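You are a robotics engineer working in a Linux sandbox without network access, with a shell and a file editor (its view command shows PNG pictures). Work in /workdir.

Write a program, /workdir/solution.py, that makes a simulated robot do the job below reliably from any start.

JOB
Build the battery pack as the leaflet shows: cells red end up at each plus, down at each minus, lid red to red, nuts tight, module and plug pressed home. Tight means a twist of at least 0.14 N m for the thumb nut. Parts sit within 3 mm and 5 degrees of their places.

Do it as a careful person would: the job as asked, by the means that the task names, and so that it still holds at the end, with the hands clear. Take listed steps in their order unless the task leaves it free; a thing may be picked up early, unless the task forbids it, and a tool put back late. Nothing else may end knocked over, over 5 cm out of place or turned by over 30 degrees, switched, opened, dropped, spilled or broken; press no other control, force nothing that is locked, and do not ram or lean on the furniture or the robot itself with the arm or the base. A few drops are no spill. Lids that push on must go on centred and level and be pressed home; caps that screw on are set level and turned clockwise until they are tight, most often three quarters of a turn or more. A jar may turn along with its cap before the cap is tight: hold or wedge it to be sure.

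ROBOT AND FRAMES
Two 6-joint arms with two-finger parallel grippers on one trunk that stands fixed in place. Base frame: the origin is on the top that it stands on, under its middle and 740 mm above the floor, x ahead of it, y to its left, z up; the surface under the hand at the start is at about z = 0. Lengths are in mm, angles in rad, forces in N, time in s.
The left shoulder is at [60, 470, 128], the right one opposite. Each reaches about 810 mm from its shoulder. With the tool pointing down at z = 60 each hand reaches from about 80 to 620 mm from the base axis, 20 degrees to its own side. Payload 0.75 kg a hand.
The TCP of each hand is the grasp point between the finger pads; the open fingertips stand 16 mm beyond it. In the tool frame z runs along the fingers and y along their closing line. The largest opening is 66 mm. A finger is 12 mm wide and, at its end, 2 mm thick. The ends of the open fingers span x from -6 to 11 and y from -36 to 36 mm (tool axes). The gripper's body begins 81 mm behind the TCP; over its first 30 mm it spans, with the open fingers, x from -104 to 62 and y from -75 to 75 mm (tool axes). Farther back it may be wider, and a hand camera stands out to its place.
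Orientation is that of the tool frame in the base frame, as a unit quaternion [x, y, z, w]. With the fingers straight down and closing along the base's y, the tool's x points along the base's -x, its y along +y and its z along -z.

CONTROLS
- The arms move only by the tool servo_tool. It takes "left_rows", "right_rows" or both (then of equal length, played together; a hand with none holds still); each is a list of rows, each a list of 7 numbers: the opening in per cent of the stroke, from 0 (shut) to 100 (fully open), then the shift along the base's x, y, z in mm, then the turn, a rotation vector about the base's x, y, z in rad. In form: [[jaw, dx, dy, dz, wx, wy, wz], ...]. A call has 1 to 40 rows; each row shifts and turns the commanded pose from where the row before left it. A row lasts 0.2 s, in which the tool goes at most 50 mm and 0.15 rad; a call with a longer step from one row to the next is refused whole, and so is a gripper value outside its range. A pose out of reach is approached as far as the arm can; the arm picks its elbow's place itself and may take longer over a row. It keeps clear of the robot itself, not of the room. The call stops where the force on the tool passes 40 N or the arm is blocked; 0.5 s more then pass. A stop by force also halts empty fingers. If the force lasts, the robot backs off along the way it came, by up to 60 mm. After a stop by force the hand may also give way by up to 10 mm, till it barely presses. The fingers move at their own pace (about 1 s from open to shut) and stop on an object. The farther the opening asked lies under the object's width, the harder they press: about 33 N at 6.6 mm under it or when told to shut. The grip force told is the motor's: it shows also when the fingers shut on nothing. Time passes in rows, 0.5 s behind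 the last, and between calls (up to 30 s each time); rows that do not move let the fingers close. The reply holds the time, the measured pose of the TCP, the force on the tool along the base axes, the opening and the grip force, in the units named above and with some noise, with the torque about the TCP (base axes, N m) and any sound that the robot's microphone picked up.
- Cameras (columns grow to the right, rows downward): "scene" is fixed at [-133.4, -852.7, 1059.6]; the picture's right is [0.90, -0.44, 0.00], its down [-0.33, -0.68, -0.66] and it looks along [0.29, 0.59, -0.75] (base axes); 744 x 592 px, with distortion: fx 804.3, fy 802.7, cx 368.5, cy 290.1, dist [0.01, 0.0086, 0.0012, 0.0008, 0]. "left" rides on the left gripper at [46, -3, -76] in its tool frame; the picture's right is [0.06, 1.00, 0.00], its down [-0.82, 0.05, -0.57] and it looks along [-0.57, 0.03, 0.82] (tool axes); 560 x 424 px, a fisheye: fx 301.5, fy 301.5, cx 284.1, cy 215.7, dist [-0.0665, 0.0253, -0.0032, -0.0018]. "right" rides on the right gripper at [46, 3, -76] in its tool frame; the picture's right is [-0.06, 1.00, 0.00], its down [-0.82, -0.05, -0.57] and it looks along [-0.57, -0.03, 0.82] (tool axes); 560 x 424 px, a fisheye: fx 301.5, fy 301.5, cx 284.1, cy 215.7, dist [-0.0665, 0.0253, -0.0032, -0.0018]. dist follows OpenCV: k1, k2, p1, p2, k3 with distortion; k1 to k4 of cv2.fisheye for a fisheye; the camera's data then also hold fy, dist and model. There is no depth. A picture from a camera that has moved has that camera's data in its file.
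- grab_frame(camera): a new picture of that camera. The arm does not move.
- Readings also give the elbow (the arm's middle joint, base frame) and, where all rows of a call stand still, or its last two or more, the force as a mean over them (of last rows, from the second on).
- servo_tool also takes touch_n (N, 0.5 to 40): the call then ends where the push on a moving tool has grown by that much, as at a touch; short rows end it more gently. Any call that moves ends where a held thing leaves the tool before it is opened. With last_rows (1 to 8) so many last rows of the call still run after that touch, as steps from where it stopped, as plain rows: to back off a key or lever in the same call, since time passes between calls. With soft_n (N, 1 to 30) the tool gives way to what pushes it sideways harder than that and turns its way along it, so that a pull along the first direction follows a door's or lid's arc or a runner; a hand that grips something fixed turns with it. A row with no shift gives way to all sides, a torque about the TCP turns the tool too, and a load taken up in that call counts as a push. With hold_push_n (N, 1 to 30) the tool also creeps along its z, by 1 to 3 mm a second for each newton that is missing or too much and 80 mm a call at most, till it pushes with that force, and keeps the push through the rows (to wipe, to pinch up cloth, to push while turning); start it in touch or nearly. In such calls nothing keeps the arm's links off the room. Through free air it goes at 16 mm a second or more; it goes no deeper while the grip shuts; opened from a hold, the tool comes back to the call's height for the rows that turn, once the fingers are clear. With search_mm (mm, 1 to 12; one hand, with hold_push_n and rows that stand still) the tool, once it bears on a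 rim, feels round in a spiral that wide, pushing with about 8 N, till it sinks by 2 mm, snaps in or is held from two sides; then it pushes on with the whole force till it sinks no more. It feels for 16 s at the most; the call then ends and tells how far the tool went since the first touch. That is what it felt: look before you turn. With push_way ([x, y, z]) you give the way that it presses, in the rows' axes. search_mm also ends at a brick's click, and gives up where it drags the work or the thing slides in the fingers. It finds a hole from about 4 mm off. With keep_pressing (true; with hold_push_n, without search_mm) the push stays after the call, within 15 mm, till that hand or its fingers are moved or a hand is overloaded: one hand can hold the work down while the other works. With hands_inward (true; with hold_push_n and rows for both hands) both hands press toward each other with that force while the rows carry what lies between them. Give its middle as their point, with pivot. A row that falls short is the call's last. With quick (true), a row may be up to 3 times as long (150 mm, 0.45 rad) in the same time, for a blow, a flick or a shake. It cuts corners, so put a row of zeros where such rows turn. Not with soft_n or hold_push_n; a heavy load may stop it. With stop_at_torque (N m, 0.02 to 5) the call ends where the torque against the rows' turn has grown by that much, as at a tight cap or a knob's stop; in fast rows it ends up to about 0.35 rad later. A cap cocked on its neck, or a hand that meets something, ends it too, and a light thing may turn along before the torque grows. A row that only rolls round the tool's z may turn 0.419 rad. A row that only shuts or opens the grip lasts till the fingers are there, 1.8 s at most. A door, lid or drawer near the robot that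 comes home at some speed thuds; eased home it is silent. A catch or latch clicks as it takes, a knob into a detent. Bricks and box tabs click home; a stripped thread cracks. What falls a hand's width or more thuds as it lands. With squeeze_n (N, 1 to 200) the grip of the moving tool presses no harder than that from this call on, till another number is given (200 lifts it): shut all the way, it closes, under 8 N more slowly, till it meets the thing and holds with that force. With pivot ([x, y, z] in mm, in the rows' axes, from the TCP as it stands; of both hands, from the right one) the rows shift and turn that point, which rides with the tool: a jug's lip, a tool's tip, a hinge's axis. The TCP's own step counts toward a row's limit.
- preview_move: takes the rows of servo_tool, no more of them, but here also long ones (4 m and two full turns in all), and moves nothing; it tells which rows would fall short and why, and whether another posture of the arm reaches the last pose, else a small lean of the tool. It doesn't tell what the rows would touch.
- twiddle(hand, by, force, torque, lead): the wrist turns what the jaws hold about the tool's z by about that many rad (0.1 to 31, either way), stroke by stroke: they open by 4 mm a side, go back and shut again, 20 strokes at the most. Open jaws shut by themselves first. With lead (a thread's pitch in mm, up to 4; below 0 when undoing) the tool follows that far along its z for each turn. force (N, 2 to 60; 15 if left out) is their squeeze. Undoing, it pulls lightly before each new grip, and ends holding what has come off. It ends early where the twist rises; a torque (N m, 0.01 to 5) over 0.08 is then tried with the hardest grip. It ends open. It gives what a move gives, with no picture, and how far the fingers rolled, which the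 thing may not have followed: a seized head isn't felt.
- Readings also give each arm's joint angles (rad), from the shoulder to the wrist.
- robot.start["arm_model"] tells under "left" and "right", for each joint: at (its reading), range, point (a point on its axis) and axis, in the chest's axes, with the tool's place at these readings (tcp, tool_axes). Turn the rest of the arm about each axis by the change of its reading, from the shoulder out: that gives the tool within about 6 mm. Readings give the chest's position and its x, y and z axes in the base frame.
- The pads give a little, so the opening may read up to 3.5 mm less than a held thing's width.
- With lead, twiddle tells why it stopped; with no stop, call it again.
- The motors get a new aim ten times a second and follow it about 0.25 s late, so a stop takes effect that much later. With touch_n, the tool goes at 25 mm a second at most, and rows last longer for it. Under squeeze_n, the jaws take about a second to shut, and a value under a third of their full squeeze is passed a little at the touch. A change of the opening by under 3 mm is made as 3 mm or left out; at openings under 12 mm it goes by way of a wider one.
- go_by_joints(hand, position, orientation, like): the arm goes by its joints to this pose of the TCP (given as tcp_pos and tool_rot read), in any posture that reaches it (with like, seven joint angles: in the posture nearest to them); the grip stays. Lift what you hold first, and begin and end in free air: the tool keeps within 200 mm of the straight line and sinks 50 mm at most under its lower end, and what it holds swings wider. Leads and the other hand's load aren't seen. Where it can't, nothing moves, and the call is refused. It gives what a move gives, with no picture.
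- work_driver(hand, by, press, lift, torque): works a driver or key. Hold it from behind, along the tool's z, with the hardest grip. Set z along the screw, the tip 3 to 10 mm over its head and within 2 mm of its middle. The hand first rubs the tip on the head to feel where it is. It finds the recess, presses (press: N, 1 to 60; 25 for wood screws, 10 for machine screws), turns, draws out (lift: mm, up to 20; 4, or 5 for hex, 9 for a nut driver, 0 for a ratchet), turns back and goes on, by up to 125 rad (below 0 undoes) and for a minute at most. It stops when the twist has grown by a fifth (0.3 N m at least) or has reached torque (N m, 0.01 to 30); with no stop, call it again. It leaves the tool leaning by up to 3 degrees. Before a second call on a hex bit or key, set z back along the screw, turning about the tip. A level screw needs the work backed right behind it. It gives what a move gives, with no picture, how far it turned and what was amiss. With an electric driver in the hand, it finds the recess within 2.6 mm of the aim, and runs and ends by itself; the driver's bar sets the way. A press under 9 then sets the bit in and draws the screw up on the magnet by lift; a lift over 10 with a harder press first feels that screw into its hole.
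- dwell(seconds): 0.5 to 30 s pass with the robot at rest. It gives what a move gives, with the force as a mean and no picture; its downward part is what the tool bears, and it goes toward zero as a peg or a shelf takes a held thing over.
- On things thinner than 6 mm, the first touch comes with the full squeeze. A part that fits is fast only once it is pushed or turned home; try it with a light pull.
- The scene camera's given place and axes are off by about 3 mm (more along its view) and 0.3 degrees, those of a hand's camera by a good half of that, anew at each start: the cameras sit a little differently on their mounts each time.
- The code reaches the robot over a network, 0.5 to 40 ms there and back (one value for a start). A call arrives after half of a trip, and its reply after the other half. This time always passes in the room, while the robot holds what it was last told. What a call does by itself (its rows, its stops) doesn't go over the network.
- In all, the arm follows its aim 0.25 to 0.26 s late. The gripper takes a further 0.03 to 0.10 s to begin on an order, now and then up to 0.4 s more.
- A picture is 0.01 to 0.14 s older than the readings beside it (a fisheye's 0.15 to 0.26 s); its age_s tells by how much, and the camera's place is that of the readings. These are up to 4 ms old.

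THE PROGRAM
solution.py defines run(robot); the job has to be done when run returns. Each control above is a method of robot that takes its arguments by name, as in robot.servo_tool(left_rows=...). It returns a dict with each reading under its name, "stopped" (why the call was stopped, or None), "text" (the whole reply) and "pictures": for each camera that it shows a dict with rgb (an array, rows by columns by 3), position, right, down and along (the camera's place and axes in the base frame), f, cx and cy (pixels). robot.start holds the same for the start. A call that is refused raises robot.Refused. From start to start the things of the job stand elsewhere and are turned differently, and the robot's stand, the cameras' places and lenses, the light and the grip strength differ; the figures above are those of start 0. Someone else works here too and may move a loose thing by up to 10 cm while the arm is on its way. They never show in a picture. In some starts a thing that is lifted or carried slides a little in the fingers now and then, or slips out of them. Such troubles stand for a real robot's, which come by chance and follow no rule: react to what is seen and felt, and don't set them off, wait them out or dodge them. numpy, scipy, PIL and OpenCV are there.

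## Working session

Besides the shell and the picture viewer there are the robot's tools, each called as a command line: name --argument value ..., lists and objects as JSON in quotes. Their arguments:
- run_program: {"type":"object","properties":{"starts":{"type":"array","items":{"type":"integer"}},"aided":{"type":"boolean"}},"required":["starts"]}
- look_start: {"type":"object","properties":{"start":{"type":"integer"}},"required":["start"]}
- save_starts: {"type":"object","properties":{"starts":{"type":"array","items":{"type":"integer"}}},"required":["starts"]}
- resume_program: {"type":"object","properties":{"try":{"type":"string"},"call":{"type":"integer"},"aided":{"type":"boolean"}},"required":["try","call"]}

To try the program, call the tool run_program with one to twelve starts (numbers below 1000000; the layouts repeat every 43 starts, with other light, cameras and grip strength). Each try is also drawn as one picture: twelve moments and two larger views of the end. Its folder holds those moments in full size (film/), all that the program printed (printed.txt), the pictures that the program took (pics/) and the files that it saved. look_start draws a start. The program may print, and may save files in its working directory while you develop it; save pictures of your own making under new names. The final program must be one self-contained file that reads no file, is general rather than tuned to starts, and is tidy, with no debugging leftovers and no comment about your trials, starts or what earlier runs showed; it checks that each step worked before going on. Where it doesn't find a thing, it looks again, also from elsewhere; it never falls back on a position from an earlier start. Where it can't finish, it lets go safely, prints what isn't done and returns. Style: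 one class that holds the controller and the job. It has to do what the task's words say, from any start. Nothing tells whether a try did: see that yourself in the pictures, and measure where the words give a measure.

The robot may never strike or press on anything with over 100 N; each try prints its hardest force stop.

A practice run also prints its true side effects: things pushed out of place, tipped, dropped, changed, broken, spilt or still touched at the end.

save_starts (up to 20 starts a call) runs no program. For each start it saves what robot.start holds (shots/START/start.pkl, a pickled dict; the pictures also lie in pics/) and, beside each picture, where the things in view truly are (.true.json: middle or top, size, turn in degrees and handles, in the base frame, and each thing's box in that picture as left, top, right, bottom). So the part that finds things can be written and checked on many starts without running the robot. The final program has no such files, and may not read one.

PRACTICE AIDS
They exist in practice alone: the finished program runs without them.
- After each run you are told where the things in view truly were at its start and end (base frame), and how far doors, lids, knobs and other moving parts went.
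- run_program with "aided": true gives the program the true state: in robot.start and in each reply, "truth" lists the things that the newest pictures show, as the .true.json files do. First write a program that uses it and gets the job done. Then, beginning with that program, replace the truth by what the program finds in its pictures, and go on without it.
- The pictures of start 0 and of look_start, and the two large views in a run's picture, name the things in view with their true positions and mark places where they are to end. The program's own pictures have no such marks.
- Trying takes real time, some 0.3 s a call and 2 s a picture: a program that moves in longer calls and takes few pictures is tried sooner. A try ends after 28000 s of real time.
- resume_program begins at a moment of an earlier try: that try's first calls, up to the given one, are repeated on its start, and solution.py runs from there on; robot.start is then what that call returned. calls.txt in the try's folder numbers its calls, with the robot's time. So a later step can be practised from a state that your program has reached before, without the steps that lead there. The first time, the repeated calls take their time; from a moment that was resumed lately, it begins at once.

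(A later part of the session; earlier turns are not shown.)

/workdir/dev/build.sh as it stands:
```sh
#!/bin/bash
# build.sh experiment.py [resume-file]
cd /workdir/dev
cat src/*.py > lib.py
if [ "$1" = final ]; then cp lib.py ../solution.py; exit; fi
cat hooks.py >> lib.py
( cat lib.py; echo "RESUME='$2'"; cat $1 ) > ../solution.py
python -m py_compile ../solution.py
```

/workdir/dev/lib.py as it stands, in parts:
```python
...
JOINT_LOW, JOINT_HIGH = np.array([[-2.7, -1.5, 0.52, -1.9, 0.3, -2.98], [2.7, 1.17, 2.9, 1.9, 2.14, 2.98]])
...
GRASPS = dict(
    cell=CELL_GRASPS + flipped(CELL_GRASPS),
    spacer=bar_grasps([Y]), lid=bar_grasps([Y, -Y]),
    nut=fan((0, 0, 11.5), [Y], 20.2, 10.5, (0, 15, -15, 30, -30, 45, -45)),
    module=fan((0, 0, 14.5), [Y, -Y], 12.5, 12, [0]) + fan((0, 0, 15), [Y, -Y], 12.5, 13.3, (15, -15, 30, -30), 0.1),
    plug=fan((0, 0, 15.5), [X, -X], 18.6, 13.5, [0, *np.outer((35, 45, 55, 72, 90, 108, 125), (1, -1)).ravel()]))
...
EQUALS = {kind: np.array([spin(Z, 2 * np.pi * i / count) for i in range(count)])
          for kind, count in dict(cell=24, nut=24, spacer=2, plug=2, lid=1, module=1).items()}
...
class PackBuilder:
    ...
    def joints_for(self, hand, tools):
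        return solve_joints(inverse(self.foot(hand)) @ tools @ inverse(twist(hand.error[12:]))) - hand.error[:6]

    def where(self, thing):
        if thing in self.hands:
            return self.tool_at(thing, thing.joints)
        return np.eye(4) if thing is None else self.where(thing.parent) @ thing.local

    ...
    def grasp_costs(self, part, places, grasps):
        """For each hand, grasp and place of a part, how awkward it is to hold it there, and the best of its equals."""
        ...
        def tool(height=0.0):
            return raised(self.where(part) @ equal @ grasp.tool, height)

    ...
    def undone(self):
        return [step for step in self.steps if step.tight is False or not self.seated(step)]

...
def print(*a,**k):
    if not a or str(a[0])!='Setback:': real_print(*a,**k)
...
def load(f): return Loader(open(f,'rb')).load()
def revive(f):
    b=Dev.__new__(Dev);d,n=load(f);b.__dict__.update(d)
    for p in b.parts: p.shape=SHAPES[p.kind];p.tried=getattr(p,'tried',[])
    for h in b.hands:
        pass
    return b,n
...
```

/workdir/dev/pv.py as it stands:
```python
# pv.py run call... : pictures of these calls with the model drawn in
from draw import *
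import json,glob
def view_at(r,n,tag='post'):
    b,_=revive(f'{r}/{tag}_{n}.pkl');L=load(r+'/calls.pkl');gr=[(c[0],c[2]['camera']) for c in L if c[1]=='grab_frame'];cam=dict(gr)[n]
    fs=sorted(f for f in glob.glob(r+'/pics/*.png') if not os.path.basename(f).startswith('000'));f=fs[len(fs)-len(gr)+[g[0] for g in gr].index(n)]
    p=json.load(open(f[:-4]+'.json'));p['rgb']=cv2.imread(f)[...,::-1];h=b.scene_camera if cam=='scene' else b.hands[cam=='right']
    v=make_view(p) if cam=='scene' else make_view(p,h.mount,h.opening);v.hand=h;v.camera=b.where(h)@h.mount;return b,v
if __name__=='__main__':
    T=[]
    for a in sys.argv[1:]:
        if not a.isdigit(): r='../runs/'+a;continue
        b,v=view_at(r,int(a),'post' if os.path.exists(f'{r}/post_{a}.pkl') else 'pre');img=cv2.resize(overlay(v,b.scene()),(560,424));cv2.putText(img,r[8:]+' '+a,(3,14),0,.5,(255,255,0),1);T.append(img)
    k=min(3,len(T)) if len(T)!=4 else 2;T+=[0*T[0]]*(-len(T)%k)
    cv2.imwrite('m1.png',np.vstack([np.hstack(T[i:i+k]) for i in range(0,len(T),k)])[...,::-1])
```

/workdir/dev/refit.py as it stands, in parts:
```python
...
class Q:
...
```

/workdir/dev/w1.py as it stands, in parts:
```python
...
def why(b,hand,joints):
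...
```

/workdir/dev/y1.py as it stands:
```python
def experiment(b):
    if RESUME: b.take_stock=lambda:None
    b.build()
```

```bash
cd /workdir/runs; grep -n "SETBACK" 035_start0/log.txt 035_start8/log.txt 035_start2/log.txt; awk '$1>=120 && $1<=146' 035_start0/log.txt | cut -c1-220; echo; awk '$1>=600 && $1<=622' 035_start8/log.txt | cut -c1-220;  echo; awk '$1>=340 && $1<=350' 035_start2/log.txt | cut -c1-220
```

```text
035_start0/log.txt:193:140 SETBACK the cell is not where it was
035_start8/log.txt:740:620 SETBACK the lid is not where it was
035_start2/log.txt:323:242 SETBACK the lid is not where it was
035_start2/log.txt:440:346 SETBACK the cradle is not where it was
120   nudge [-1.1 -1.1 -1.4] F [-1. -4. -0.] w 16.8
121   nudge [-0.8 -0.2 -0.5] F [-1. -3. -1.] w 16.8
122   nudge [-0.3  0.2 -0.1] F [-2. -3. -1.] w 16.8
123   nudge [1.5 3.5 7. ] F [-2. -2. 13.] w 16.8
124   nudge [1.7 3.7 7. ] F [-2. -3. 14.] w 16.8
124   lower False [ 3.8 13.9]
126    fit r 0.1mm 0.03deg cr0:0.88 st1:0.95 ce2:0.88 ce4:0.85 nu10:1.00 0.2s
126   seen ce2 0.88 0.94 6184
126   seen cr0 0.88 0.96 13697
128   nudge [ 0.2 -0.5 -1.2] F [-1. -4. -1.] w 16.8
129   nudge [1.5 2.1 7. ] F [-2. -3. 14.] w 16.8
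130   nudge [1.5 2.4 7. ] F [-2. -2. 14.] w 16.8
130   lower False [ 3.9 13.9]
132    fit r 0.2mm 0.03deg cr0:0.90 st1:0.80 ce2:0.95 ce4:0.84 nu10:1.00 0.2s
132   seen ce2 0.95 0.94 6139
132   seen cr0 0.90 0.94 13646
134   nudge [0.3 0.2 0.1] F [1. 1. 2.] w 16.8
135   nudge [-0.4  0.1  2. ] F [-2. -2.  7.] w 16.8
136    fit r 0.1mm 0.04deg cr0:0.86 st1:0.96 ce2:0.75 ce3:0.58 ce4:0.76 0.5s
136   seen ce2 0.75 0.94 3282
136    fit r 0.0mm 0.00deg cr0:0.86 st1:0.96 ce2:0.65 ce3:0.58 ce4:0.75 0.3s
136   seen ce2 0.65 0.95 3263
136    fit r 0.0mm 0.00deg cr0:0.85 st1:0.96 ce2:0.66 ce3:0.58 ce4:0.76 0.6s
136   seen ce2 0.66 0.95 3275
136    fit r 0.0mm 0.00deg cr0:0.86 st1:0.96 ce2:0.64 ce3:0.58 ce4:0.76 0.3s
136   seen ce2 0.64 0.95 3278
136   seen cr0 0.86 0.93 17795
136   lower True [0.7 0.5]
137   nudge [-0.2 -0.5  0.3] F [-1. -2.  6.] w 16.8
140    fit r 0.4mm 0.14deg cr0:0.88 st1:0.99 ce2:0.16 ce3:0.79 ce4:0.87 nu10:0.83 0.2s
140   seen cr0 0.88 0.92 12776
140   seen ce2 0.16 0.95 2573 NOT [ 4. -3. -0.]
140   count_cells [('ce5', -1), ('ce6', -1)]
140   spot r ce2 False 0.25
140    fit r 0.1mm 0.02deg cr0:0.87 st1:0.97 ce3:0.64 ce4:0.89 nu10:0.83 0.3s
140 SETBACK the cell is not where it was
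143   count_cells [('ce5', -1), ('ce6', -1)]
143   spot s ce2 False 0.32
143    fit s 0.5mm 0.04deg cr0:0.37 st1:0.84 ce3:0.28 ce4:0.20 ce5:0.87 ce6:0.72 ce7:0.50 sp8:0.70 li9:0.58 nu10:1.00 mo12:0.46 pl13:0.93 0.1s
146    fit r 0.5mm 0.12deg cr0:0.78 st1:0.92 ce3:0.64 ce4:0.98 ce5:0.98 ce6:1.00 ce7:0.82 nu10:0.98 0.3s
146   count_cells [('ce5', -1), ('ce6', -1)]
146   spot r ce2 False 0.38
146    fit r 0.1mm 0.02deg cr0:0.78 st1:0.92 ce3:0.63 ce4:0.98 ce5:0.98 ce6:1.00 ce7:0.82 nu10:0.98 0.2s

601    fit r 0.3mm 0.11deg cr0:0.51 pl13:0.83 0.1s
601   seen pl13 0.83 0.98 3406
602   nudge [0.  0.8 3.3] F [-1. -2. 12.] w 17.6
603    fit r 0.1mm 0.04deg cr0:0.57 pl13:0.81 0.1s
603   seen pl13 0.81 0.99 3333
603   lower True [0.3 1.1]
604   nudge [0.3 0.6 0.2] F [-0. -1.  9.] w 18.0
607    fit r 0.4mm 0.11deg cr0:0.51 ce2:0.84 pl13:0.77 0.1s
607   seen pl13 0.77 0.99 2009
607   release pl13 [-0.14 -0.   -0.56 -0.   -0.14  0.  ]
607 == checkpoint press in the plug
607   choose pl13 right -0.57 1.29 direct
611    fit r 1.3mm 0.20deg cr0:0.32 st1:0.94 ce5:0.54 sp8:0.99 li9:0.57 nu11:0.78 mo12:0.83 pl13:0.98 0.4s
611   seen pl13 0.98 0.94 1676
613    fit r 0.5mm 0.18deg cr0:0.35 st1:0.94 ce5:0.93 ce6:1.00 sp8:0.99 li9:0.61 nu11:0.81 mo12:0.84 pl13:0.86 0.1s
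613   seen pl13 0.86 0.93 2234
615   nudge [ 0.3 -0.7  0. ] F [-0.  1.  2.] w 31.0
616   set_jaw F [-0.  0.  5.] w 18.0
618    fit r 0.3mm 0.07deg cr0:0.36 st1:0.92 ce5:0.87 sp8:0.94 li9:0.72 nu11:0.79 mo12:1.00 pl13:0.91 0.2s
618   seen pl13 0.91 0.88 1713
620    fit r 0.2mm 0.14deg cr0:0.87 sp8:0.90 li9:0.24 nu11:1.00 pl13:1.00 0.2s
620   seen pl13 1.00 0.94 1689
620   seen cr0 0.87 0.82 3133
620   seen li9 0.24 0.69 3516 NOT [ 3. -2. -1.]
620   spot r li9 False 0.26
620    fit r 0.1mm 0.01deg cr0:0.89 sp8:0.28 nu11:0.75 pl13:0.48 0.2s
620 SETBACK the lid is not where it was

340   nudge [ 0.8 -1.2 -0.3] F [ 2. -5.  2.] w 32.4
341   nudge [-1.7  2.2 -1.8] F [ 5. -7.  1.] w 32.4
342   set_jaw F [ 2. -4.  0.] w 19.6
343   roll 5.17 T 0.09 F [-3.  0.  2.] w 19.6 [(97.0, -55.0)]
346    fit l 0.4mm 0.23deg cr0:0.21 st1:0.99 sp8:0.53 li9:0.24 nu10:0.03 0.3s
346   seen cr0 0.21 0.59 6355 NOT [-9.  1.  0.]
346   spot l cr0 True 0.83 [365. 104.   0.] [-4.  1.  0.]
346    fit l 1.4mm 0.43deg cr0:0.42 st1:0.97 sp8:0.89 li9:0.38 nu10:0.67 0.4s
346 SETBACK the cradle is not where it was
347 == checkpoint tighten thumb nut 1
350    fit l 0.8mm 0.07deg cr0:0.89 st1:1.00 sp8:0.90 li9:0.61 nu10:0.29 0.3s
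350   seen cr0 0.89 0.88 7202
350   seen nu10 0.29 0.83 1832
```

```bash
cd /workdir/dev; export OMP_NUM_THREADS=1; ./build.sh y1.py; python pv.py 035_start0 136 140 035_start8 620 035_start2 346; cat draw.py | head -40; cat refit.py | head -30
```

```text
from lib import *
def overlay(v,scene,img=None,color=(255,0,255),scale=1):
    img=cv2.resize(v.rgb.clip(0,255).astype(np.uint8),None,fx=scale,fy=scale,interpolation=cv2.INTER_CUBIC) if img is None else img
    for i,(sh,T) in enumerate(scene):
        if len(sh.own) and (sh.colour!=ANY).any():
            e=visible_edges(v,scene,i)
            for p in e.pixel: cv2.circle(img,tuple(((p+.5)*scale-.5).round().astype(int).tolist()),0,color,-1)
    return img
# refit.py run calls : redo the fit of these pictures with the present code
from pv import *
class Q:
    truth=None
    def say(s,*a): print(*a)
def refit(r,n):
    b,v=view_at('../runs/'+r,n,'pre');b.robot=Q()
    for p in b.known(): b.loosen(p,.05,.0005)
    PackBuilder.refine(b,v);return b,v
if __name__=='__main__':
  for a in sys.argv[1:]:
    if not a.isdigit(): r=a;continue
    b,v=refit(r,int(a));print(a,' '.join('%s:%.2f/%.2f'%(pn(b,p),p.match,agreement(v,b.scene(),b.known().index(p))[0]) for p in b.known() if p.match))
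```

View /workdir/dev/m1.png

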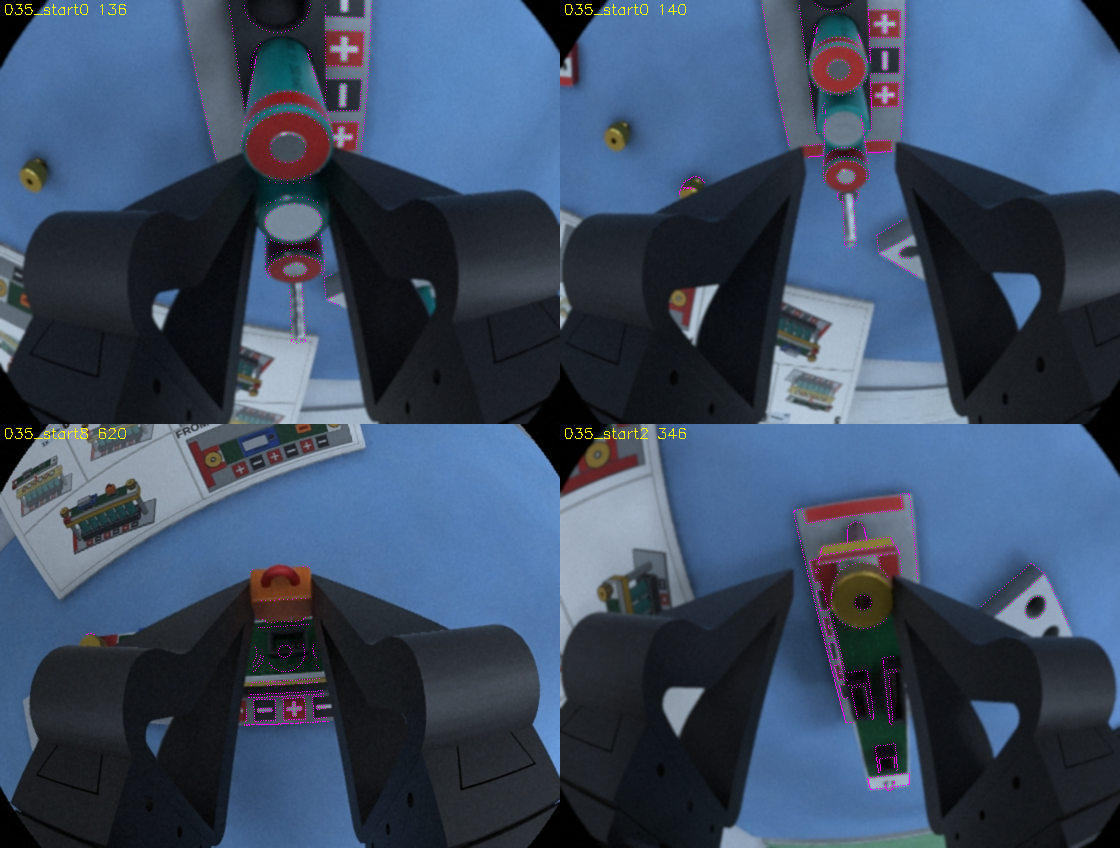

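```bash
cd /workdir/runs; grep -H "NOT" 03[0-5]_*/log.txt 02[6-9]_*/log.txt | sed 's/\/log.txt//' | cut -c1-110; echo; grep -H "left the tool" */log.txt | grep SETBACK | cut -c1-150
```

```text
031_start0:144   seen ce5 0.20 0.87 3407 NOT [ 5. -3. -1.]
031_start0:190   seen cr0 0.13 0.25 331 NOT [ 4. -4. -1.]
031_start0:269   seen nu11 0.07 0.16 1728 NOT [ 19.  19. -86.]
031_start0:298   seen nu10 0.07 0.30 1773 NOT [ 20.  18. -86.]
031_start0:327   seen nu10 0.02 0.20 1783 NOT [ 22.  17. -85.]
031_start0:340   seen nu10 0.24 0.73 1498 NOT [ 9. -8.  2.]
031_start1:222   seen cr0 0.88 0.12 589 NOT [ 2.  0. -0.]
031_start1:290   seen nu11 0.00 0.04 1345 NOT [-80. -19.  -0.]
031_start10:273   seen nu11 0.00 0.04 1784 NOT [ -0. -48.  -0.]
031_start3:696   seen mo12 0.00 0.18 4611 NOT [32. 60. -0.]
031_start5:284   seen nu11 0.12 0.12 1581 NOT [241. -74. -90.]
031_start6:319   seen nu10 0.08 0.09 1547 NOT [ 243. -183.  -90.]
031_start6:465   seen nu10 0.23 0.62 2844 NOT [1. 0. 2.]
031_start6:465   seen nu10 0.25 0.62 2839 NOT [1. 0. 2.]
031_start6:476   seen nu10 0.11 0.57 1070 NOT [-31.  40. -88.]
031_start6:482   seen nu10 0.18 0.74 1266 NOT [ 3. -2.  2.]
031_start6:489   seen nu10 0.18 0.75 1264 NOT [ 3. -2.  2.]
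035_start0:140   seen ce2 0.16 0.95 2573 NOT [ 4. -3. -0.]
035_start10:244   seen li9 0.02 0.12 16173 NOT [41. 46.  0.]
035_start11:392   seen nu11 0.25 0.77 1490 NOT [ 5. -2. -0.]
035_start14:307   seen li9 0.00 0.03 15071 NOT [29. 75.  0.]
035_start2:242   seen li9 0.02 0.09 13637 NOT [44. 39.  0.]
035_start2:280   seen li9 0.21 0.66 30016 NOT [-4.  3. -8.]
035_start2:346   seen cr0 0.21 0.59 6355 NOT [-9.  1.  0.]
035_start2:692   seen pl13 0.16 0.77 1837 NOT [-2.  2.  0.]
035_start5:585   seen pl13 0.00 0.10 1577 NOT [ 34. -38.   0.]
035_start8:620   seen li9 0.24 0.69 3516 NOT [ 3. -2. -1.]
035_start9:301   seen nu10 0.13 0.78 3008 NOT [-1. -1. -0.]
035_start9:608   seen pl13 0.21 0.83 1912 NOT [ 0.  2. -1.]
026_start0:308   seen nu11 0.18 0.52 3904 NOT [ 5. -2. -1.]
026_start21:256   seen li9 0.22 0.68 33687 NOT [ 2. -2. -2.]
026_start21:314   seen nu10 0.18 0.56 3283 NOT [-0. -2.  0.]
026_start21:673   seen mo12 0.22 0.64 4570 NOT [ 5. -5.  1.]
026_start4:468   seen nu10 0.00 0.04 2175 NOT [-25. -56.   0.]
029_start7:58   seen pl13 0.20 0.84 2160 NOT [-1. -2.  1.]

025_start7/log.txt:220 SETBACK Setback('the right arm was stopped: stopped in row 32 (right hand): the held thing left the tool; the commanded pose is
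025_start7/log.txt:251 SETBACK Setback('the right arm was stopped: stopped in row 33 (right hand): the held thing left the tool; the commanded pose is
031_start3/log.txt:568 SETBACK the left arm was stopped: stopped in row 5 (left hand): the held thing left the tool; the commanded pose is now the mea
031_start3/log.txt:591 SETBACK the left arm was stopped: stopped in row 4 (left hand): the held thing left the tool; the commanded pose is now the mea
031_start3/log.txt:616 SETBACK the left arm was stopped: stopped in row 5 (left hand): the held thing left the tool; the commanded pose is now the mea
031_start3/log.txt:651 SETBACK the left arm was stopped: stopped in row 4 (left hand): the held thing left the tool; the commanded pose is now the mea
035_start10/log.txt:212 SETBACK the right arm was stopped: stopped in row 8 (right hand): the held thing left the tool; the commanded pose is now the 
035_start9/log.txt:585 SETBACK the right arm was stopped: stopped in row 13 (right hand): the held thing left the tool; the commanded pose is now the 
```

```bash
cd /workdir/runs; cat 035_*/log.txt 033_*/log.txt 031_*/log.txt 2>/dev/null | grep " seen " | grep -v NOT | grep -v hidden | awk '{k=substr($3,1,2); n[k]++; if($4<0.35) a[k]++; if($5<0.6) b[k]++; if ($5<0.45) c[k]++} END{for(k in n) print k,n[k],"match<.35",a[k]+0,"fit<.6",b[k]+0,"fit<.45",c[k]+0}'; ls /workdir/runs | sed 's/_start.*//' | uniq -c | tail -12; du -sh /workdir/runs; df -h /workdir | tail -1
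```

```text
li 269 match<.35 1 fit<.6 5 fit<.45 0
cr 1375 match<.35 0 fit<.6 19 fit<.45 10
ce 1001 match<.35 1 fit<.6 8 fit<.45 0
nu 719 match<.35 5 fit<.6 1 fit<.45 1
sp 138 match<.35 0 fit<.6 0 fit<.45 0
st 198 match<.35 0 fit<.6 0 fit<.45 0
pl 174 match<.35 0 fit<.6 0 fit<.45 0
mo 108 match<.35 0 fit<.6 0 fit<.45 0
      1 024
      4 025
      4 026
      1 027
      1 028
      2 029
      8 030
      8 031
      1 032
      1 033
      1 034
     12 035
13G	/workdir/runs
/dev/vda        252G   16G   66G  19% /
```

```bash
cd /workdir/runs; grep -H -i "slipped\|askew\|thud" */log.txt | cut -c1-170 | head -40; cat > /workdir/dev/slip.py <<'E'
from lib import *
import sys
for r,n,kind in [('035_start9',585,'plug'),('035_start10',212,'lid'),('025_start7',220,''),('025_start7',251,'')]:
    L=load(f'../runs/{r}/calls.pkl');print(r,n)
    for c in L:
        if n-4<=c[0]<=n+6:
            t=[(x['name'][:6],x['centre'],x['yaw'],x['tilt']) for x in c[3].get('truth') or [] if kind and kind in x['name']]
            print(' ',c[0],c[1],[len(v) for k,v in c[2].items() if 'rows' in k],c[3]['right_tcp_pos'],c[3]['right_grip_width'],(c[3]['stopped'] or '')[:50],t)
E
cd /workdir/dev; python slip.py
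```

```text
025_start7/log.txt:220 ! servo_tool ["right joints allow a turn about the tool's z of: [2.967, -2.967]", 'heard: thud', 'stopped in row 32 (right hand): the held thing le
031_start0/log.txt:267 ! servo_tool ['heard: thud'] None
031_start0/log.txt:296 ! servo_tool ['heard: thud'] None
031_start5/log.txt:282 ! servo_tool ['heard: thud'] None
031_start5/log.txt:283 ! servo_tool ['heard: thud, thud'] None
031_start6/log.txt:317 ! servo_tool ['heard: thud'] None
031_start6/log.txt:474 ! servo_tool ['heard: thud'] None
035_start9/log.txt:585 ! servo_tool ['heard: thud'] stopped in row 13 (right hand): the held thing left the tool; the commanded pose is now the measured one
035_start9 585
  581 servo_tool [6] [238.1, -175.8, 18.5] 30.9  [('orange', [230.0, -183.0, 6.0], -52.0, 90)]
  582 servo_tool [2] [239.8, -177.8, 18.2] 18.0  [('orange', [232.0, -186.0, 6.0], -51.0, 90)]
  583 servo_tool [10] [238.5, -179.8, 53.3] 18.0  [('orange', [231.0, -187.0, 41.0], -52.0, 89)]Traceback (most recent call last):
  File "/workdir/dev/slip.py", line 8, in <module>
    print(' ',c[0],c[1],[len(v) for k,v in c[2].items() if 'rows' in k],c[3]['right_tcp_pos'],c[3]['right_grip_width'],(c[3]['stopped'] or '')[:50],t)
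                                                                        ~~~~^^^^^^^^^^^^^^^^^
KeyError: 'right_tcp_pos'
```

```bash
cd /workdir/dev; sed -i "s/c\[3\]\['right_tcp_pos'\],c\[3\]\['right_grip_width'\]/c[3].get('right_tcp_pos'),c[3].get('right_grip_width')/; s/(c\[3\]\['stopped'\] or '')/(c[3].get('stopped') or '')/" slip.py; python slip.py; awk '$1>=214 && $1<=255' ../runs/025_start7/log.txt | grep -i "choose\|checkp\|SETB\|spot" | cut -c1-150
```

```text
035_start9 585
  581 servo_tool [6] [238.1, -175.8, 18.5] 30.9  [('orange', [230.0, -183.0, 6.0], -52.0, 90)]
  582 servo_tool [2] [239.8, -177.8, 18.2] 18.0  [('orange', [232.0, -186.0, 6.0], -51.0, 90)]
  583 servo_tool [10] [238.5, -179.8, 53.3] 18.0  [('orange', [231.0, -187.0, 41.0], -52.0, 89)]
  584 grab_frame [] None None  [('orange', [231.0, -187.0, 41.0], -52.0, 89)]
  585 servo_tool [40] [233.0, -179.5, 135.0] 0.0 stopped in row 13 (right hand): the held thing lef [('orange', [233.0, -190.0, 6.0], -51.0, 90)]
  586 servo_tool [2] [233.1, -179.4, 135.0] 11.9  [('orange', [233.0, -190.0, 6.0], -51.0, 90)]
  587 servo_tool [10] [232.9, -179.8, 171.9] 11.9  [('orange', [233.0, -190.0, 6.0], -51.0, 90)]
  588 go_by_joints [] [233.1, -179.8, 172.0] 11.9  [('orange', [233.0, -190.0, 6.0], -51.0, 90)]
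  589 servo_tool [19] [313.6, -469.1, 237.6] 11.9  [('orange', [233.0, -190.0, 6.0], -51.0, 90)]
  590 grab_frame [] None None  [('orange', [233.0, -190.0, 6.0], -51.0, 90)]
  591 servo_tool [2] [313.4, -469.8, 237.4] 66.0  [('orange', [233.0, -190.0, 6.0], -51.0, 90)]
035_start10 212
  208 servo_tool [6] [219.4, -240.2, 17.3] 41.9  [('contac', [220.0, -249.0, 10.0], -113.0, 0)]
  209 servo_tool [2] [219.7, -239.9, 17.1] 29.1  [('contac', [219.0, -248.0, 10.0], -113.0, 0)]
  210 servo_tool [11] [219.0, -241.0, 56.0] 29.1  [('contac', [218.0, -249.0, 48.0], -113.0, 0)]
  211 grab_frame [] None None  [('contac', [218.0, -249.0, 48.0], -113.0, 0)]
  212 servo_tool [23] [219.9, -237.9, 126.8] 0.0 stopped in row 8 (right hand): the held thing left [('contac', [222.0, -248.0, 10.0], -113.0, 0)]
  213 servo_tool [2] [219.8, -237.9, 127.0] 12.1  [('contac', [222.0, -248.0, 10.0], -113.0, 0)]
  214 servo_tool [11] [219.5, -238.3, 165.1] 12.1  [('contac', [222.0, -248.0, 10.0], -113.0, 0)]
  215 go_by_joints [] [219.8, -237.9, 165.2] 12.1  [('contac', [222.0, -248.0, 10.0], -113.0, 0)]
  216 servo_tool [21] [312.8, -469.9, 236.8] 12.1  [('contac', [222.0, -248.0, 10.0], -113.0, 0)]
  217 grab_frame [] None None  [('contac', [222.0, -248.0, 10.0], -113.0, 0)]
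  218 servo_tool [2] [313.2, -470.1, 237.3] 65.7  [('contac', [222.0, -248.0, 10.0], -113.0, 0)]
025_start7 220
  216 servo_tool [36] [315.3, -470.1, 237.8] 29.3  []
  217 grab_frame [] None None  []
  218 servo_tool [36] [241.1, 65.1, 145.1] 29.3  []
  219 grab_frame [] None None  []
  220 servo_tool [36] [300.0, -468.6, 240.6] 0.0 stopped in row 32 (right hand): the held thing lef []
  221 servo_tool [2] [300.5, -469.0, 240.5] 42.0  []
  222 servo_tool [5] [300.5, -469.0, 240.1] 42.0  []
  223 go_by_joints [] [300.5, -469.0, 240.1] 42.0  []
  224 grab_frame [] None None  []
  225 servo_tool [2] [300.5, -469.0, 240.1] 42.0  []
  226 servo_tool [25] [300.4, -469.0, 240.0] 42.0  []
025_start7 251
  247 servo_tool [36] [243.2, 67.5, 144.1] 29.3  []
  248 grab_frame [] None None  []
  249 servo_tool [36] [312.5, -471.4, 234.7] 29.3  []
  250 grab_frame [] None None  []
  251 servo_tool [36] [240.8, 63.0, 145.0] 0.0 stopped in row 33 (right hand): the held thing lef []
  252 servo_tool [2] [240.8, 63.1, 144.2] 42.0  []
  253 servo_tool [5] [240.8, 63.1, 144.2] 42.0  []
  254 go_by_joints [] [240.8, 63.1, 144.2] 42.0  []
  255 servo_tool [36] [312.1, -470.3, 235.0] 42.0  []
  256 grab_frame [] None None  []
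  257 servo_tool [25] [313.3, -470.4, 235.9] 42.0  []
215   spot r cr0 False 0.24
215 SETBACK Setback('the cradle is not where it was')
217   spot s cr0 True 1.00 [240.  67.   0.] [ 2. -3. -0.]
217 == checkpoint spacer
217   choose sp8 right -0.98 0.09 direct
219   spot r cr0 False 0.23
219 SETBACK Setback('the cradle is not where it was')
220 SETBACK Setback('the right arm was stopped: stopped in row 32 (right hand): the held thing left the tool; the commanded pose is now the measured o
224   spot s cr0 True 0.99 [240.  67.   0.] [ 2. -3. -0.]
224   spot s sp8 False 0.24
227   spot l sp8 True 1.00 [ 294. -468.    0.] [-1.  2. -0.]
227 == checkpoint spacer
227   choose sp8 right -0.98 0.14 direct
240   spot r cr0 False 0.26
240 SETBACK Setback('the cradle is not where it was')
242   spot s cr0 True 1.00 [240.  67.   0.] [ 2. -3. -0.]
242 == checkpoint spacer
242   choose sp8 right -0.98 0.08 direct
244   spot r cr0 False 0.26
244 SETBACK Setback('the cradle is not where it was')
246   spot s cr0 True 1.00 [240.  66.   0.] [ 2. -2. -0.]
246 == checkpoint spacer
246   choose sp8 right -0.98 0.09 direct
248   spot r cr0 False 0.25
248 SETBACK Setback('the cradle is not where it was')
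250   spot s cr0 True 1.00 [239.  66.   0.] [ 3. -2. -0.]
250 == checkpoint spacer
250   choose sp8 right -0.98 0.08 direct
251 SETBACK Setback('the right arm was stopped: stopped in row 33 (right hand): the held thing left the tool; the commanded pose is now the measured o
```

```bash
cd /workdir/dev; export OMP_NUM_THREADS=1; grep -h "checkpoint press in the plug" ../runs/035_start1[12]/log.txt; cat > w2.py <<'E'
from w1 import *
for r in ('035_start11','035_start12'):
    n=[int(l.split()[0]) for l in open(f'../runs/{r}/log.txt') if 'checkpoint press in the plug' in l][0]
    b,_=revive(f'../runs/{r}/ck_{n}.pkl');b.robot=Q();part=b.parts[13];st=b.undone()[0];G=GRASPS['plug']
    goal=b.where(st.seat.parent)@st.seat.local;print(r,goal[:3,3],b.where(part)[:3,3])
    costs,best=b.grasp_costs(part,[b.where(part),goal],G)
    for gi,g in enumerate(G):
        if gi<15: print(gi,g.tool[:3,2].round(2),g.tool[:3,1].round(0),costs[:,gi].ravel())
    for h in b.hands:
        for gi,g in enumerate(G[:7]):
            for e in EQUALS['plug']:
                t=goal@e@g.tool;j=b.joints_for(h,t);h.opening=g.opening
                print('  ',h.name,gi,t[:3,2].round(2),t[:3,0].round(2),j,((j>JOINT_LOW)&(j<JOINT_HIGH)).all(),why(b,h,j)[:2])
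E
python w2.py
```

```text
592 == checkpoint press in the plug
597 == checkpoint press in the plug
597 == checkpoint press in the plug
597 == checkpoint press in the plug
597 == checkpoint press in the plug
615 == checkpoint press in the plug
620 == checkpoint press in the plug
620 == checkpoint press in the plug
620 == checkpoint press in the plug
620 == checkpoint press in the plug
035_start11 [125.37 -23.13  87.47] [ 372.69 -297.15    5.69]
0 [ 0.  0. -1.] [1. 0. 0.] [ inf 0.12  inf 0.12]
1 [ 0.    0.57 -0.82] [1. 0. 0.] [ inf  inf  inf 0.46]
2 [ 0.   -0.57 -0.82] [1. 0. 0.] [ inf 0.39  inf 0.41]
3 [ 0.    0.71 -0.71] [1. 0. 0.] [inf inf inf inf]
4 [ 0.   -0.71 -0.71] [1. 0. 0.] [inf inf inf inf]
5 [ 0.    0.82 -0.57] [1. 0. 0.] [ inf  inf 0.57  inf]
6 [ 0.   -0.82 -0.57] [1. 0. 0.] [ inf  inf 0.53  inf]
7 [ 0.    0.95 -0.31] [1. 0. 0.] [ inf  inf 0.85  inf]
8 [ 0.   -0.95 -0.31] [1. 0. 0.] [ inf  inf 0.81  inf]
9 [ 0.  1. -0.] [1. 0. 0.] [ inf  inf 1.26  inf]
10 [ 0. -1. -0.] [1. 0. 0.] [ inf  inf 1.24  inf]
11 [0.   0.95 0.31] [1. 0. 0.] [ inf  inf 0.83  inf]
12 [ 0.   -0.95  0.31] [1. 0. 0.] [ inf  inf 0.83  inf]
13 [0.   0.82 0.57] [1. 0. 0.] [ inf  inf 0.54  inf]
14 [ 0.   -0.82  0.57] [1. 0. 0.] [ inf  inf 0.56  inf]
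   left 0 [-0.    0.01 -1.  ] [ 0.06 -1.   -0.01] [-1.45  0.53  1.2   0.02  1.39 -3.06] False [(9, 'li9', np.int64(-73)), (13, 'nu11', np.int64(-111))]
   left 0 [-0.    0.01 -1.  ] [-0.06  1.    0.01] [-1.45  0.56  1.14  0.02  1.42  0.08] True [(9, 'li9', np.int64(-121)), (13, 'nu11', np.int64(-64))]
   left 1 [ 0.03 -0.57 -0.82] [ 0.05 -0.82  0.57] [-1.43  0.18  1.88 -0.09  0.46 -2.96] True [(8, 'li9', np.int64(-73)), (13, 'nu11', np.int64(-112))]
   left 1 [-0.03  0.58 -0.82] [-0.04  0.81  0.58] [-1.47  1.16  0.19  0.07  2.39  0.1 ] False [(8, 'nu11', np.int64(-45)), (13, 'li9', np.int64(-57))]
   left 2 [-0.03  0.58 -0.82] [ 0.04 -0.81 -0.58] [-1.47  1.15  0.19  0.07  2.39 -3.04] False [(10, 'li9', np.int64(-110)), (10, 'nu11', np.int64(-90))]
   left 2 [ 0.03 -0.57 -0.82] [-0.05  0.82 -0.57] [-1.43  0.19  1.84 -0.08  0.49  0.17] True [(7, 'li9', np.int64(-118)), (13, 'nu11', np.int64(-63))]
   left 3 [ 0.04 -0.7  -0.71] [ 0.04 -0.71  0.7 ] [-1.42  0.14  2.02 -0.3   0.18 -2.75] False [(8, 'li9', np.int64(-73)), (13, 'nu11', np.int64(-108))]
   left 3 [-0.04  0.71 -0.7 ] [-0.04  0.7   0.71] [-1.47  1.2   0.19  0.09  2.52  0.11] False [(7, 'nu11', np.int64(-37)), (11, 'mo12', np.int64(-85))]
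   left 4 [-0.04  0.71 -0.7 ] [ 0.04 -0.7  -0.71] [-1.47  1.19  0.19  0.09  2.52 -3.03] False [(10, 'nu11', np.int64(-82)), (13, 'mo12', np.int64(-38))]
   left 4 [ 0.04 -0.7  -0.71] [-0.04  0.71 -0.7 ] [-1.42  0.15  1.99 -0.25  0.21  0.34] False [(7, 'li9', np.int64(-118)), (13, 'nu11', np.int64(-59))]
   left 5 [ 0.04 -0.81 -0.58] [ 0.03 -0.58  0.82] [-1.41  0.14  2.15 -2.4   0.1  -0.65] False [(8, 'li9', np.int64(-121)), (13, 'mo12', np.int64(-53))]
   left 5 [-0.05  0.82 -0.57] [-0.03  0.57  0.82] [-1.47  1.25  0.19  0.12  2.64  0.13] False [(2, 'nu11', np.int64(-29)), (6, 'mo12', np.int64(-81))]
   left 6 [-0.05  0.82 -0.57] [ 0.03 -0.57 -0.82] [-1.47  1.24  0.19  0.12  2.65 -3.01] False [(9, 'nu11', np.int64(-78)), (11, 'mo12', np.int64(-30))]
   left 6 [ 0.04 -0.81 -0.58] [-0.03  0.58 -0.82] [-1.41  0.14  2.12 -2.19  0.07  2.28] False [(7, 'li9', np.int64(-70)), (13, 'mo12', np.int64(-98))]
   right 0 [-0.    0.01 -1.  ] [ 0.06 -1.   -0.01] [ 1.44  0.37  1.44 -0.04  1.31 -0.23] True [(-149, 'arm', np.int64(-4)), (9, 'li9', np.int64(-73))]
   right 0 [-0.    0.01 -1.  ] [-0.06  1.    0.01] [ 1.43  0.35  1.48 -0.04  1.3   2.91] True [(-150, 'arm', np.int64(-4)), (9, 'li9', np.int64(-120))]
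   right 1 [ 0.03 -0.57 -0.82] [ 0.05 -0.82  0.57] [ 1.48  0.93  0.61 -0.15  2.2  -0.23] False [(-113, 'arm', np.int64(5)), (8, 'li9', np.int64(-73))]
   right 1 [-0.03  0.58 -0.82] [-0.04  0.81  0.58] [1.36 0.04 2.06 0.32 0.46 2.57] True [(-114, 'arm', np.int64(-13)), (8, 'li9', np.int64(-121))]
   right 2 [-0.03  0.58 -0.82] [ 0.04 -0.81 -0.58] [ 1.36  0.05  2.03  0.3   0.47 -0.55] True [(-125, 'arm', np.int64(-8)), (7, 'li9', np.int64(-70))]
   right 2 [ 0.03 -0.57 -0.82] [-0.05  0.82 -0.57] [ 1.48  0.88  0.68 -0.15  2.17  2.92] False [(-126, 'arm', np.int64(-7)), (7, 'li9', np.int64(-118))]
   right 3 [ 0.04 -0.7  -0.71] [ 0.04 -0.71  0.7 ] [ 1.48  1.18  0.2  -0.23  2.52 -0.29] False [(-137, 'arm', np.int64(5)), (6, 'li9', np.int64(-73))]
   right 3 [-0.04  0.71 -0.7 ] [-0.04  0.7   0.71] [1.33 0.01 2.2  0.87 0.26 2.  ] False [(-94, 'arm', np.int64(-13)), (8, 'li9', np.int64(-121))]
   right 4 [-0.04  0.71 -0.7 ] [ 0.04 -0.7  -0.71] [ 1.34  0.01  2.17  0.8   0.27 -1.06] False [(-121, 'arm', np.int64(-8)), (7, 'li9', np.int64(-70))]
   right 4 [ 0.04 -0.7  -0.71] [-0.04  0.71 -0.7 ] [ 1.48  1.17  0.2  -0.24  2.54  2.84] False [(-139, 'arm', np.int64(5)), (6, 'li9', np.int64(-118))]
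   right 5 [ 0.04 -0.81 -0.58] [ 0.03 -0.58  0.82] [ 1.49  1.23  0.2  -0.3   2.64 -0.34] False [(-123, 'arm', np.int64(5)), (1, 'nu11', np.int64(-93))]
   right 5 [-0.05  0.82 -0.57] [-0.03  0.57  0.82] [1.31 0.02 2.32 1.97 0.28 0.9 ] False [(-74, 'arm', np.int64(-13)), (8, 'li9', np.int64(-73))]
   right 6 [-0.05  0.82 -0.57] [ 0.03 -0.57 -0.82] [ 1.31  0.01  2.3   1.9   0.27 -2.17] False [(-103, 'arm', np.int64(-8)), (7, 'li9', np.int64(-118))]
   right 6 [ 0.04 -0.81 -0.58] [-0.03  0.58 -0.82] [ 1.49  1.22  0.2  -0.31  2.65  2.79] False [(-127, 'arm', np.int64(5)), (3, 'nu11', np.int64(-46))]
035_start12 [145.35  47.23  87.36] [ 380.83 -224.28    5.73]
0 [ 0.  0. -1.] [1. 0. 0.] [ inf 0.12  inf 0.12]
1 [ 0.    0.57 -0.82] [1. 0. 0.] [ inf 0.44  inf 0.42]
2 [ 0.   -0.57 -0.82] [1. 0. 0.] [ inf 0.39  inf 0.38]
3 [ 0.    0.71 -0.71] [1. 0. 0.] [ inf  inf  inf 0.84]
4 [ 0.   -0.71 -0.71] [1. 0. 0.] [ inf  inf  inf 0.78]
5 [ 0.    0.82 -0.57] [1. 0. 0.] [ inf  inf 0.59  inf]
6 [ 0.   -0.82 -0.57] [1. 0. 0.] [ inf  inf 0.56  inf]
7 [ 0.    0.95 -0.31] [1. 0. 0.] [ inf  inf 0.87  inf]
8 [ 0.   -0.95 -0.31] [1. 0. 0.] [ inf  inf 0.85  inf]
9 [ 0.  1. -0.] [1. 0. 0.] [ inf  inf 1.28  inf]
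10 [ 0. -1. -0.] [1. 0. 0.] [ inf  inf 1.27  inf]
11 [0.   0.95 0.31] [1. 0. 0.] [ inf  inf 0.85  inf]
12 [ 0.   -0.95  0.31] [1. 0. 0.] [ inf  inf 0.84  inf]
13 [0.   0.82 0.57] [1. 0. 0.] [ inf  inf 0.55  inf]
14 [ 0.   -0.82  0.57] [1. 0. 0.] [ inf  inf 0.56  inf]
   left 0 [-0.    0.01 -1.  ] [ 0.04 -1.   -0.01] [-1.37  0.29  1.57  0.02  1.32 -2.99] False [(9, 'li9', np.int64(-121)), (14, 'nu10', np.int64(-112))]
   left 0 [-0.    0.01 -1.  ] [-0.04  1.    0.01] [-1.37  0.32  1.53  0.02  1.34  0.15] True [(9, 'li9', np.int64(-73)), (14, 'nu10', np.int64(-63))]
   left 1 [ 0.02 -0.57 -0.82] [ 0.03 -0.82  0.57] [-1.3  -0.02  2.14 -0.27  0.48 -2.7 ] True [(8, 'li9', np.int64(-121)), (13, 'nu10', np.int64(-108))]
   left 1 [-0.02  0.58 -0.82] [-0.03  0.81  0.58] [-1.41  0.82  0.82  0.11  2.15  0.14] False [(8, 'li9', np.int64(-73)), (13, 'nu10', np.int64(-64))]
   left 2 [-0.02  0.58 -0.82] [ 0.03 -0.81 -0.58] [-1.41  0.78  0.88  0.11  2.13 -3.  ] False [(7, 'li9', np.int64(-118)), (13, 'nu10', np.int64(-107))]
   left 2 [ 0.02 -0.57 -0.82] [-0.03  0.82 -0.57] [-1.31 -0.    2.1  -0.25  0.51  0.41] True [(7, 'li9', np.int64(-70)), (13, 'nu10', np.int64(-59))]
   left 3 [ 0.03 -0.7  -0.71] [ 0.03 -0.71  0.7 ] [-1.28 -0.05  2.27 -0.8   0.26 -2.16] False [(8, 'li9', np.int64(-73)), (13, 'nu10', np.int64(-108))]
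   left 3 [-0.03  0.71 -0.7 ] [-0.03  0.7   0.71] [-1.41  1.02  0.52  0.15  2.42  0.17] False [(8, 'li9', np.int64(-73)), (13, 'nu10', np.int64(-60))]
   left 4 [-0.03  0.71 -0.7 ] [ 0.03 -0.7  -0.71] [-1.41  0.96  0.61  0.15  2.39 -2.98] False [(7, 'li9', np.int64(-118)), (13, 'nu10', np.int64(-107))]
   left 4 [ 0.03 -0.7  -0.71] [-0.03  0.71 -0.7 ] [-1.29 -0.04  2.24 -0.7   0.28  0.87] False [(7, 'li9', np.int64(-118)), (13, 'nu10', np.int64(-59))]
   left 5 [ 0.03 -0.81 -0.58] [ 0.02 -0.58  0.82] [-1.26 -0.04  2.39 -2.08  0.28 -0.87] False [(8, 'li9', np.int64(-73)), (13, 'mo12', np.int64(-53))]
   left 5 [-0.03  0.82 -0.57] [-0.02  0.57  0.82] [-1.42  1.23  0.2   0.24  2.7   0.25] False [(6, 'li9', np.int64(-121)), (9, 'nu10', np.int64(-53))]
   left 6 [-0.03  0.82 -0.57] [ 0.02 -0.57 -0.82] [-1.42  1.22  0.2   0.25  2.71 -2.88] False [(6, 'li9', np.int64(-70)), (11, 'nu10', np.int64(-102))]
   left 6 [ 0.03 -0.81 -0.58] [-0.02  0.58 -0.82] [-1.26 -0.05  2.36 -1.96  0.26  2.14] False [(7, 'li9', np.int64(-118)), (13, 'mo12', np.int64(-102))]
   right 0 [-0.    0.01 -1.  ] [ 0.04 -1.   -0.01] [ 1.41  0.66  0.97 -0.    1.52 -0.21] True [(-117, 'arm', np.int64(-20)), (9, 'li9', np.int64(-121))]
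   right 0 [-0.    0.01 -1.  ] [-0.04  1.    0.01] [ 1.41  0.62  1.04 -0.    1.49  2.93] True [(-118, 'arm', np.int64(-16)), (9, 'li9', np.int64(-71))]
   right 1 [ 0.02 -0.57 -0.82] [ 0.03 -0.82  0.57] [ 1.45  1.16  0.2  -0.14  2.39 -0.24] False [(-99, 'arm', np.int64(-15)), (12, 'nu10', np.int64(-85))]
   right 1 [-0.02  0.58 -0.82] [-0.03  0.81  0.58] [1.34 0.26 1.77 0.29 0.55 2.67] True [(-102, 'arm', np.int64(-11)), (8, 'li9', np.int64(-73))]
   right 2 [-0.02  0.58 -0.82] [ 0.03 -0.81 -0.58] [ 1.35  0.27  1.73  0.27  0.57 -0.46] True [(-107, 'arm', np.int64(-8)), (7, 'li9', np.int64(-118))]
   right 2 [ 0.02 -0.57 -0.82] [-0.03  0.82 -0.57] [ 1.44  1.15  0.2  -0.14  2.4   2.89] False [(-98, 'arm', np.int64(-21)), (14, 'nu10', np.int64(-38))]
   right 3 [ 0.03 -0.7  -0.71] [ 0.03 -0.71  0.7 ] [ 1.45  1.2   0.2  -0.19  2.52 -0.28] False [(-89, 'arm', np.int64(-15)), (11, 'nu10', np.int64(-77))]
   right 3 [-0.03  0.71 -0.7 ] [-0.03  0.7   0.71] [1.32 0.22 1.92 0.7  0.31 2.26] True [(-83, 'arm', np.int64(-11)), (8, 'li9', np.int64(-121))]
   right 4 [-0.03  0.71 -0.7 ] [ 0.03 -0.7  -0.71] [ 1.33  0.22  1.89  0.64  0.33 -0.83] True [(-101, 'arm', np.int64(-8)), (7, 'li9', np.int64(-70))]
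   right 4 [ 0.03 -0.7  -0.71] [-0.03  0.71 -0.7 ] [ 1.45  1.19  0.2  -0.2   2.53  2.86] False [(-90, 'arm', np.int64(7)), (17, 'nu10', np.int64(-30))]
   right 5 [ 0.03 -0.81 -0.58] [ 0.02 -0.58  0.82] [ 1.46  1.25  0.2  -0.26  2.64 -0.33] False [(-79, 'arm', np.int64(-15)), (7, 'nu10', np.int64(-9))]
   right 5 [-0.03  0.82 -0.57] [-0.02  0.57  0.82] [1.31 0.22 2.04 1.8  0.25 1.15] False [(-63, 'arm', np.int64(-11)), (8, 'li9', np.int64(-121))]
   right 6 [-0.03  0.82 -0.57] [ 0.02 -0.57 -0.82] [ 1.31  0.21  2.02  1.7   0.25 -1.88] False [(-85, 'arm', np.int64(-8)), (7, 'li9', np.int64(-70))]
   right 6 [ 0.03 -0.81 -0.58] [-0.02  0.58 -0.82] [ 1.46  1.24  0.2  -0.27  2.65  2.81] False [(-87, 'arm', np.int64(-5)), (0, 'mo12', np.int64(-11))]
```

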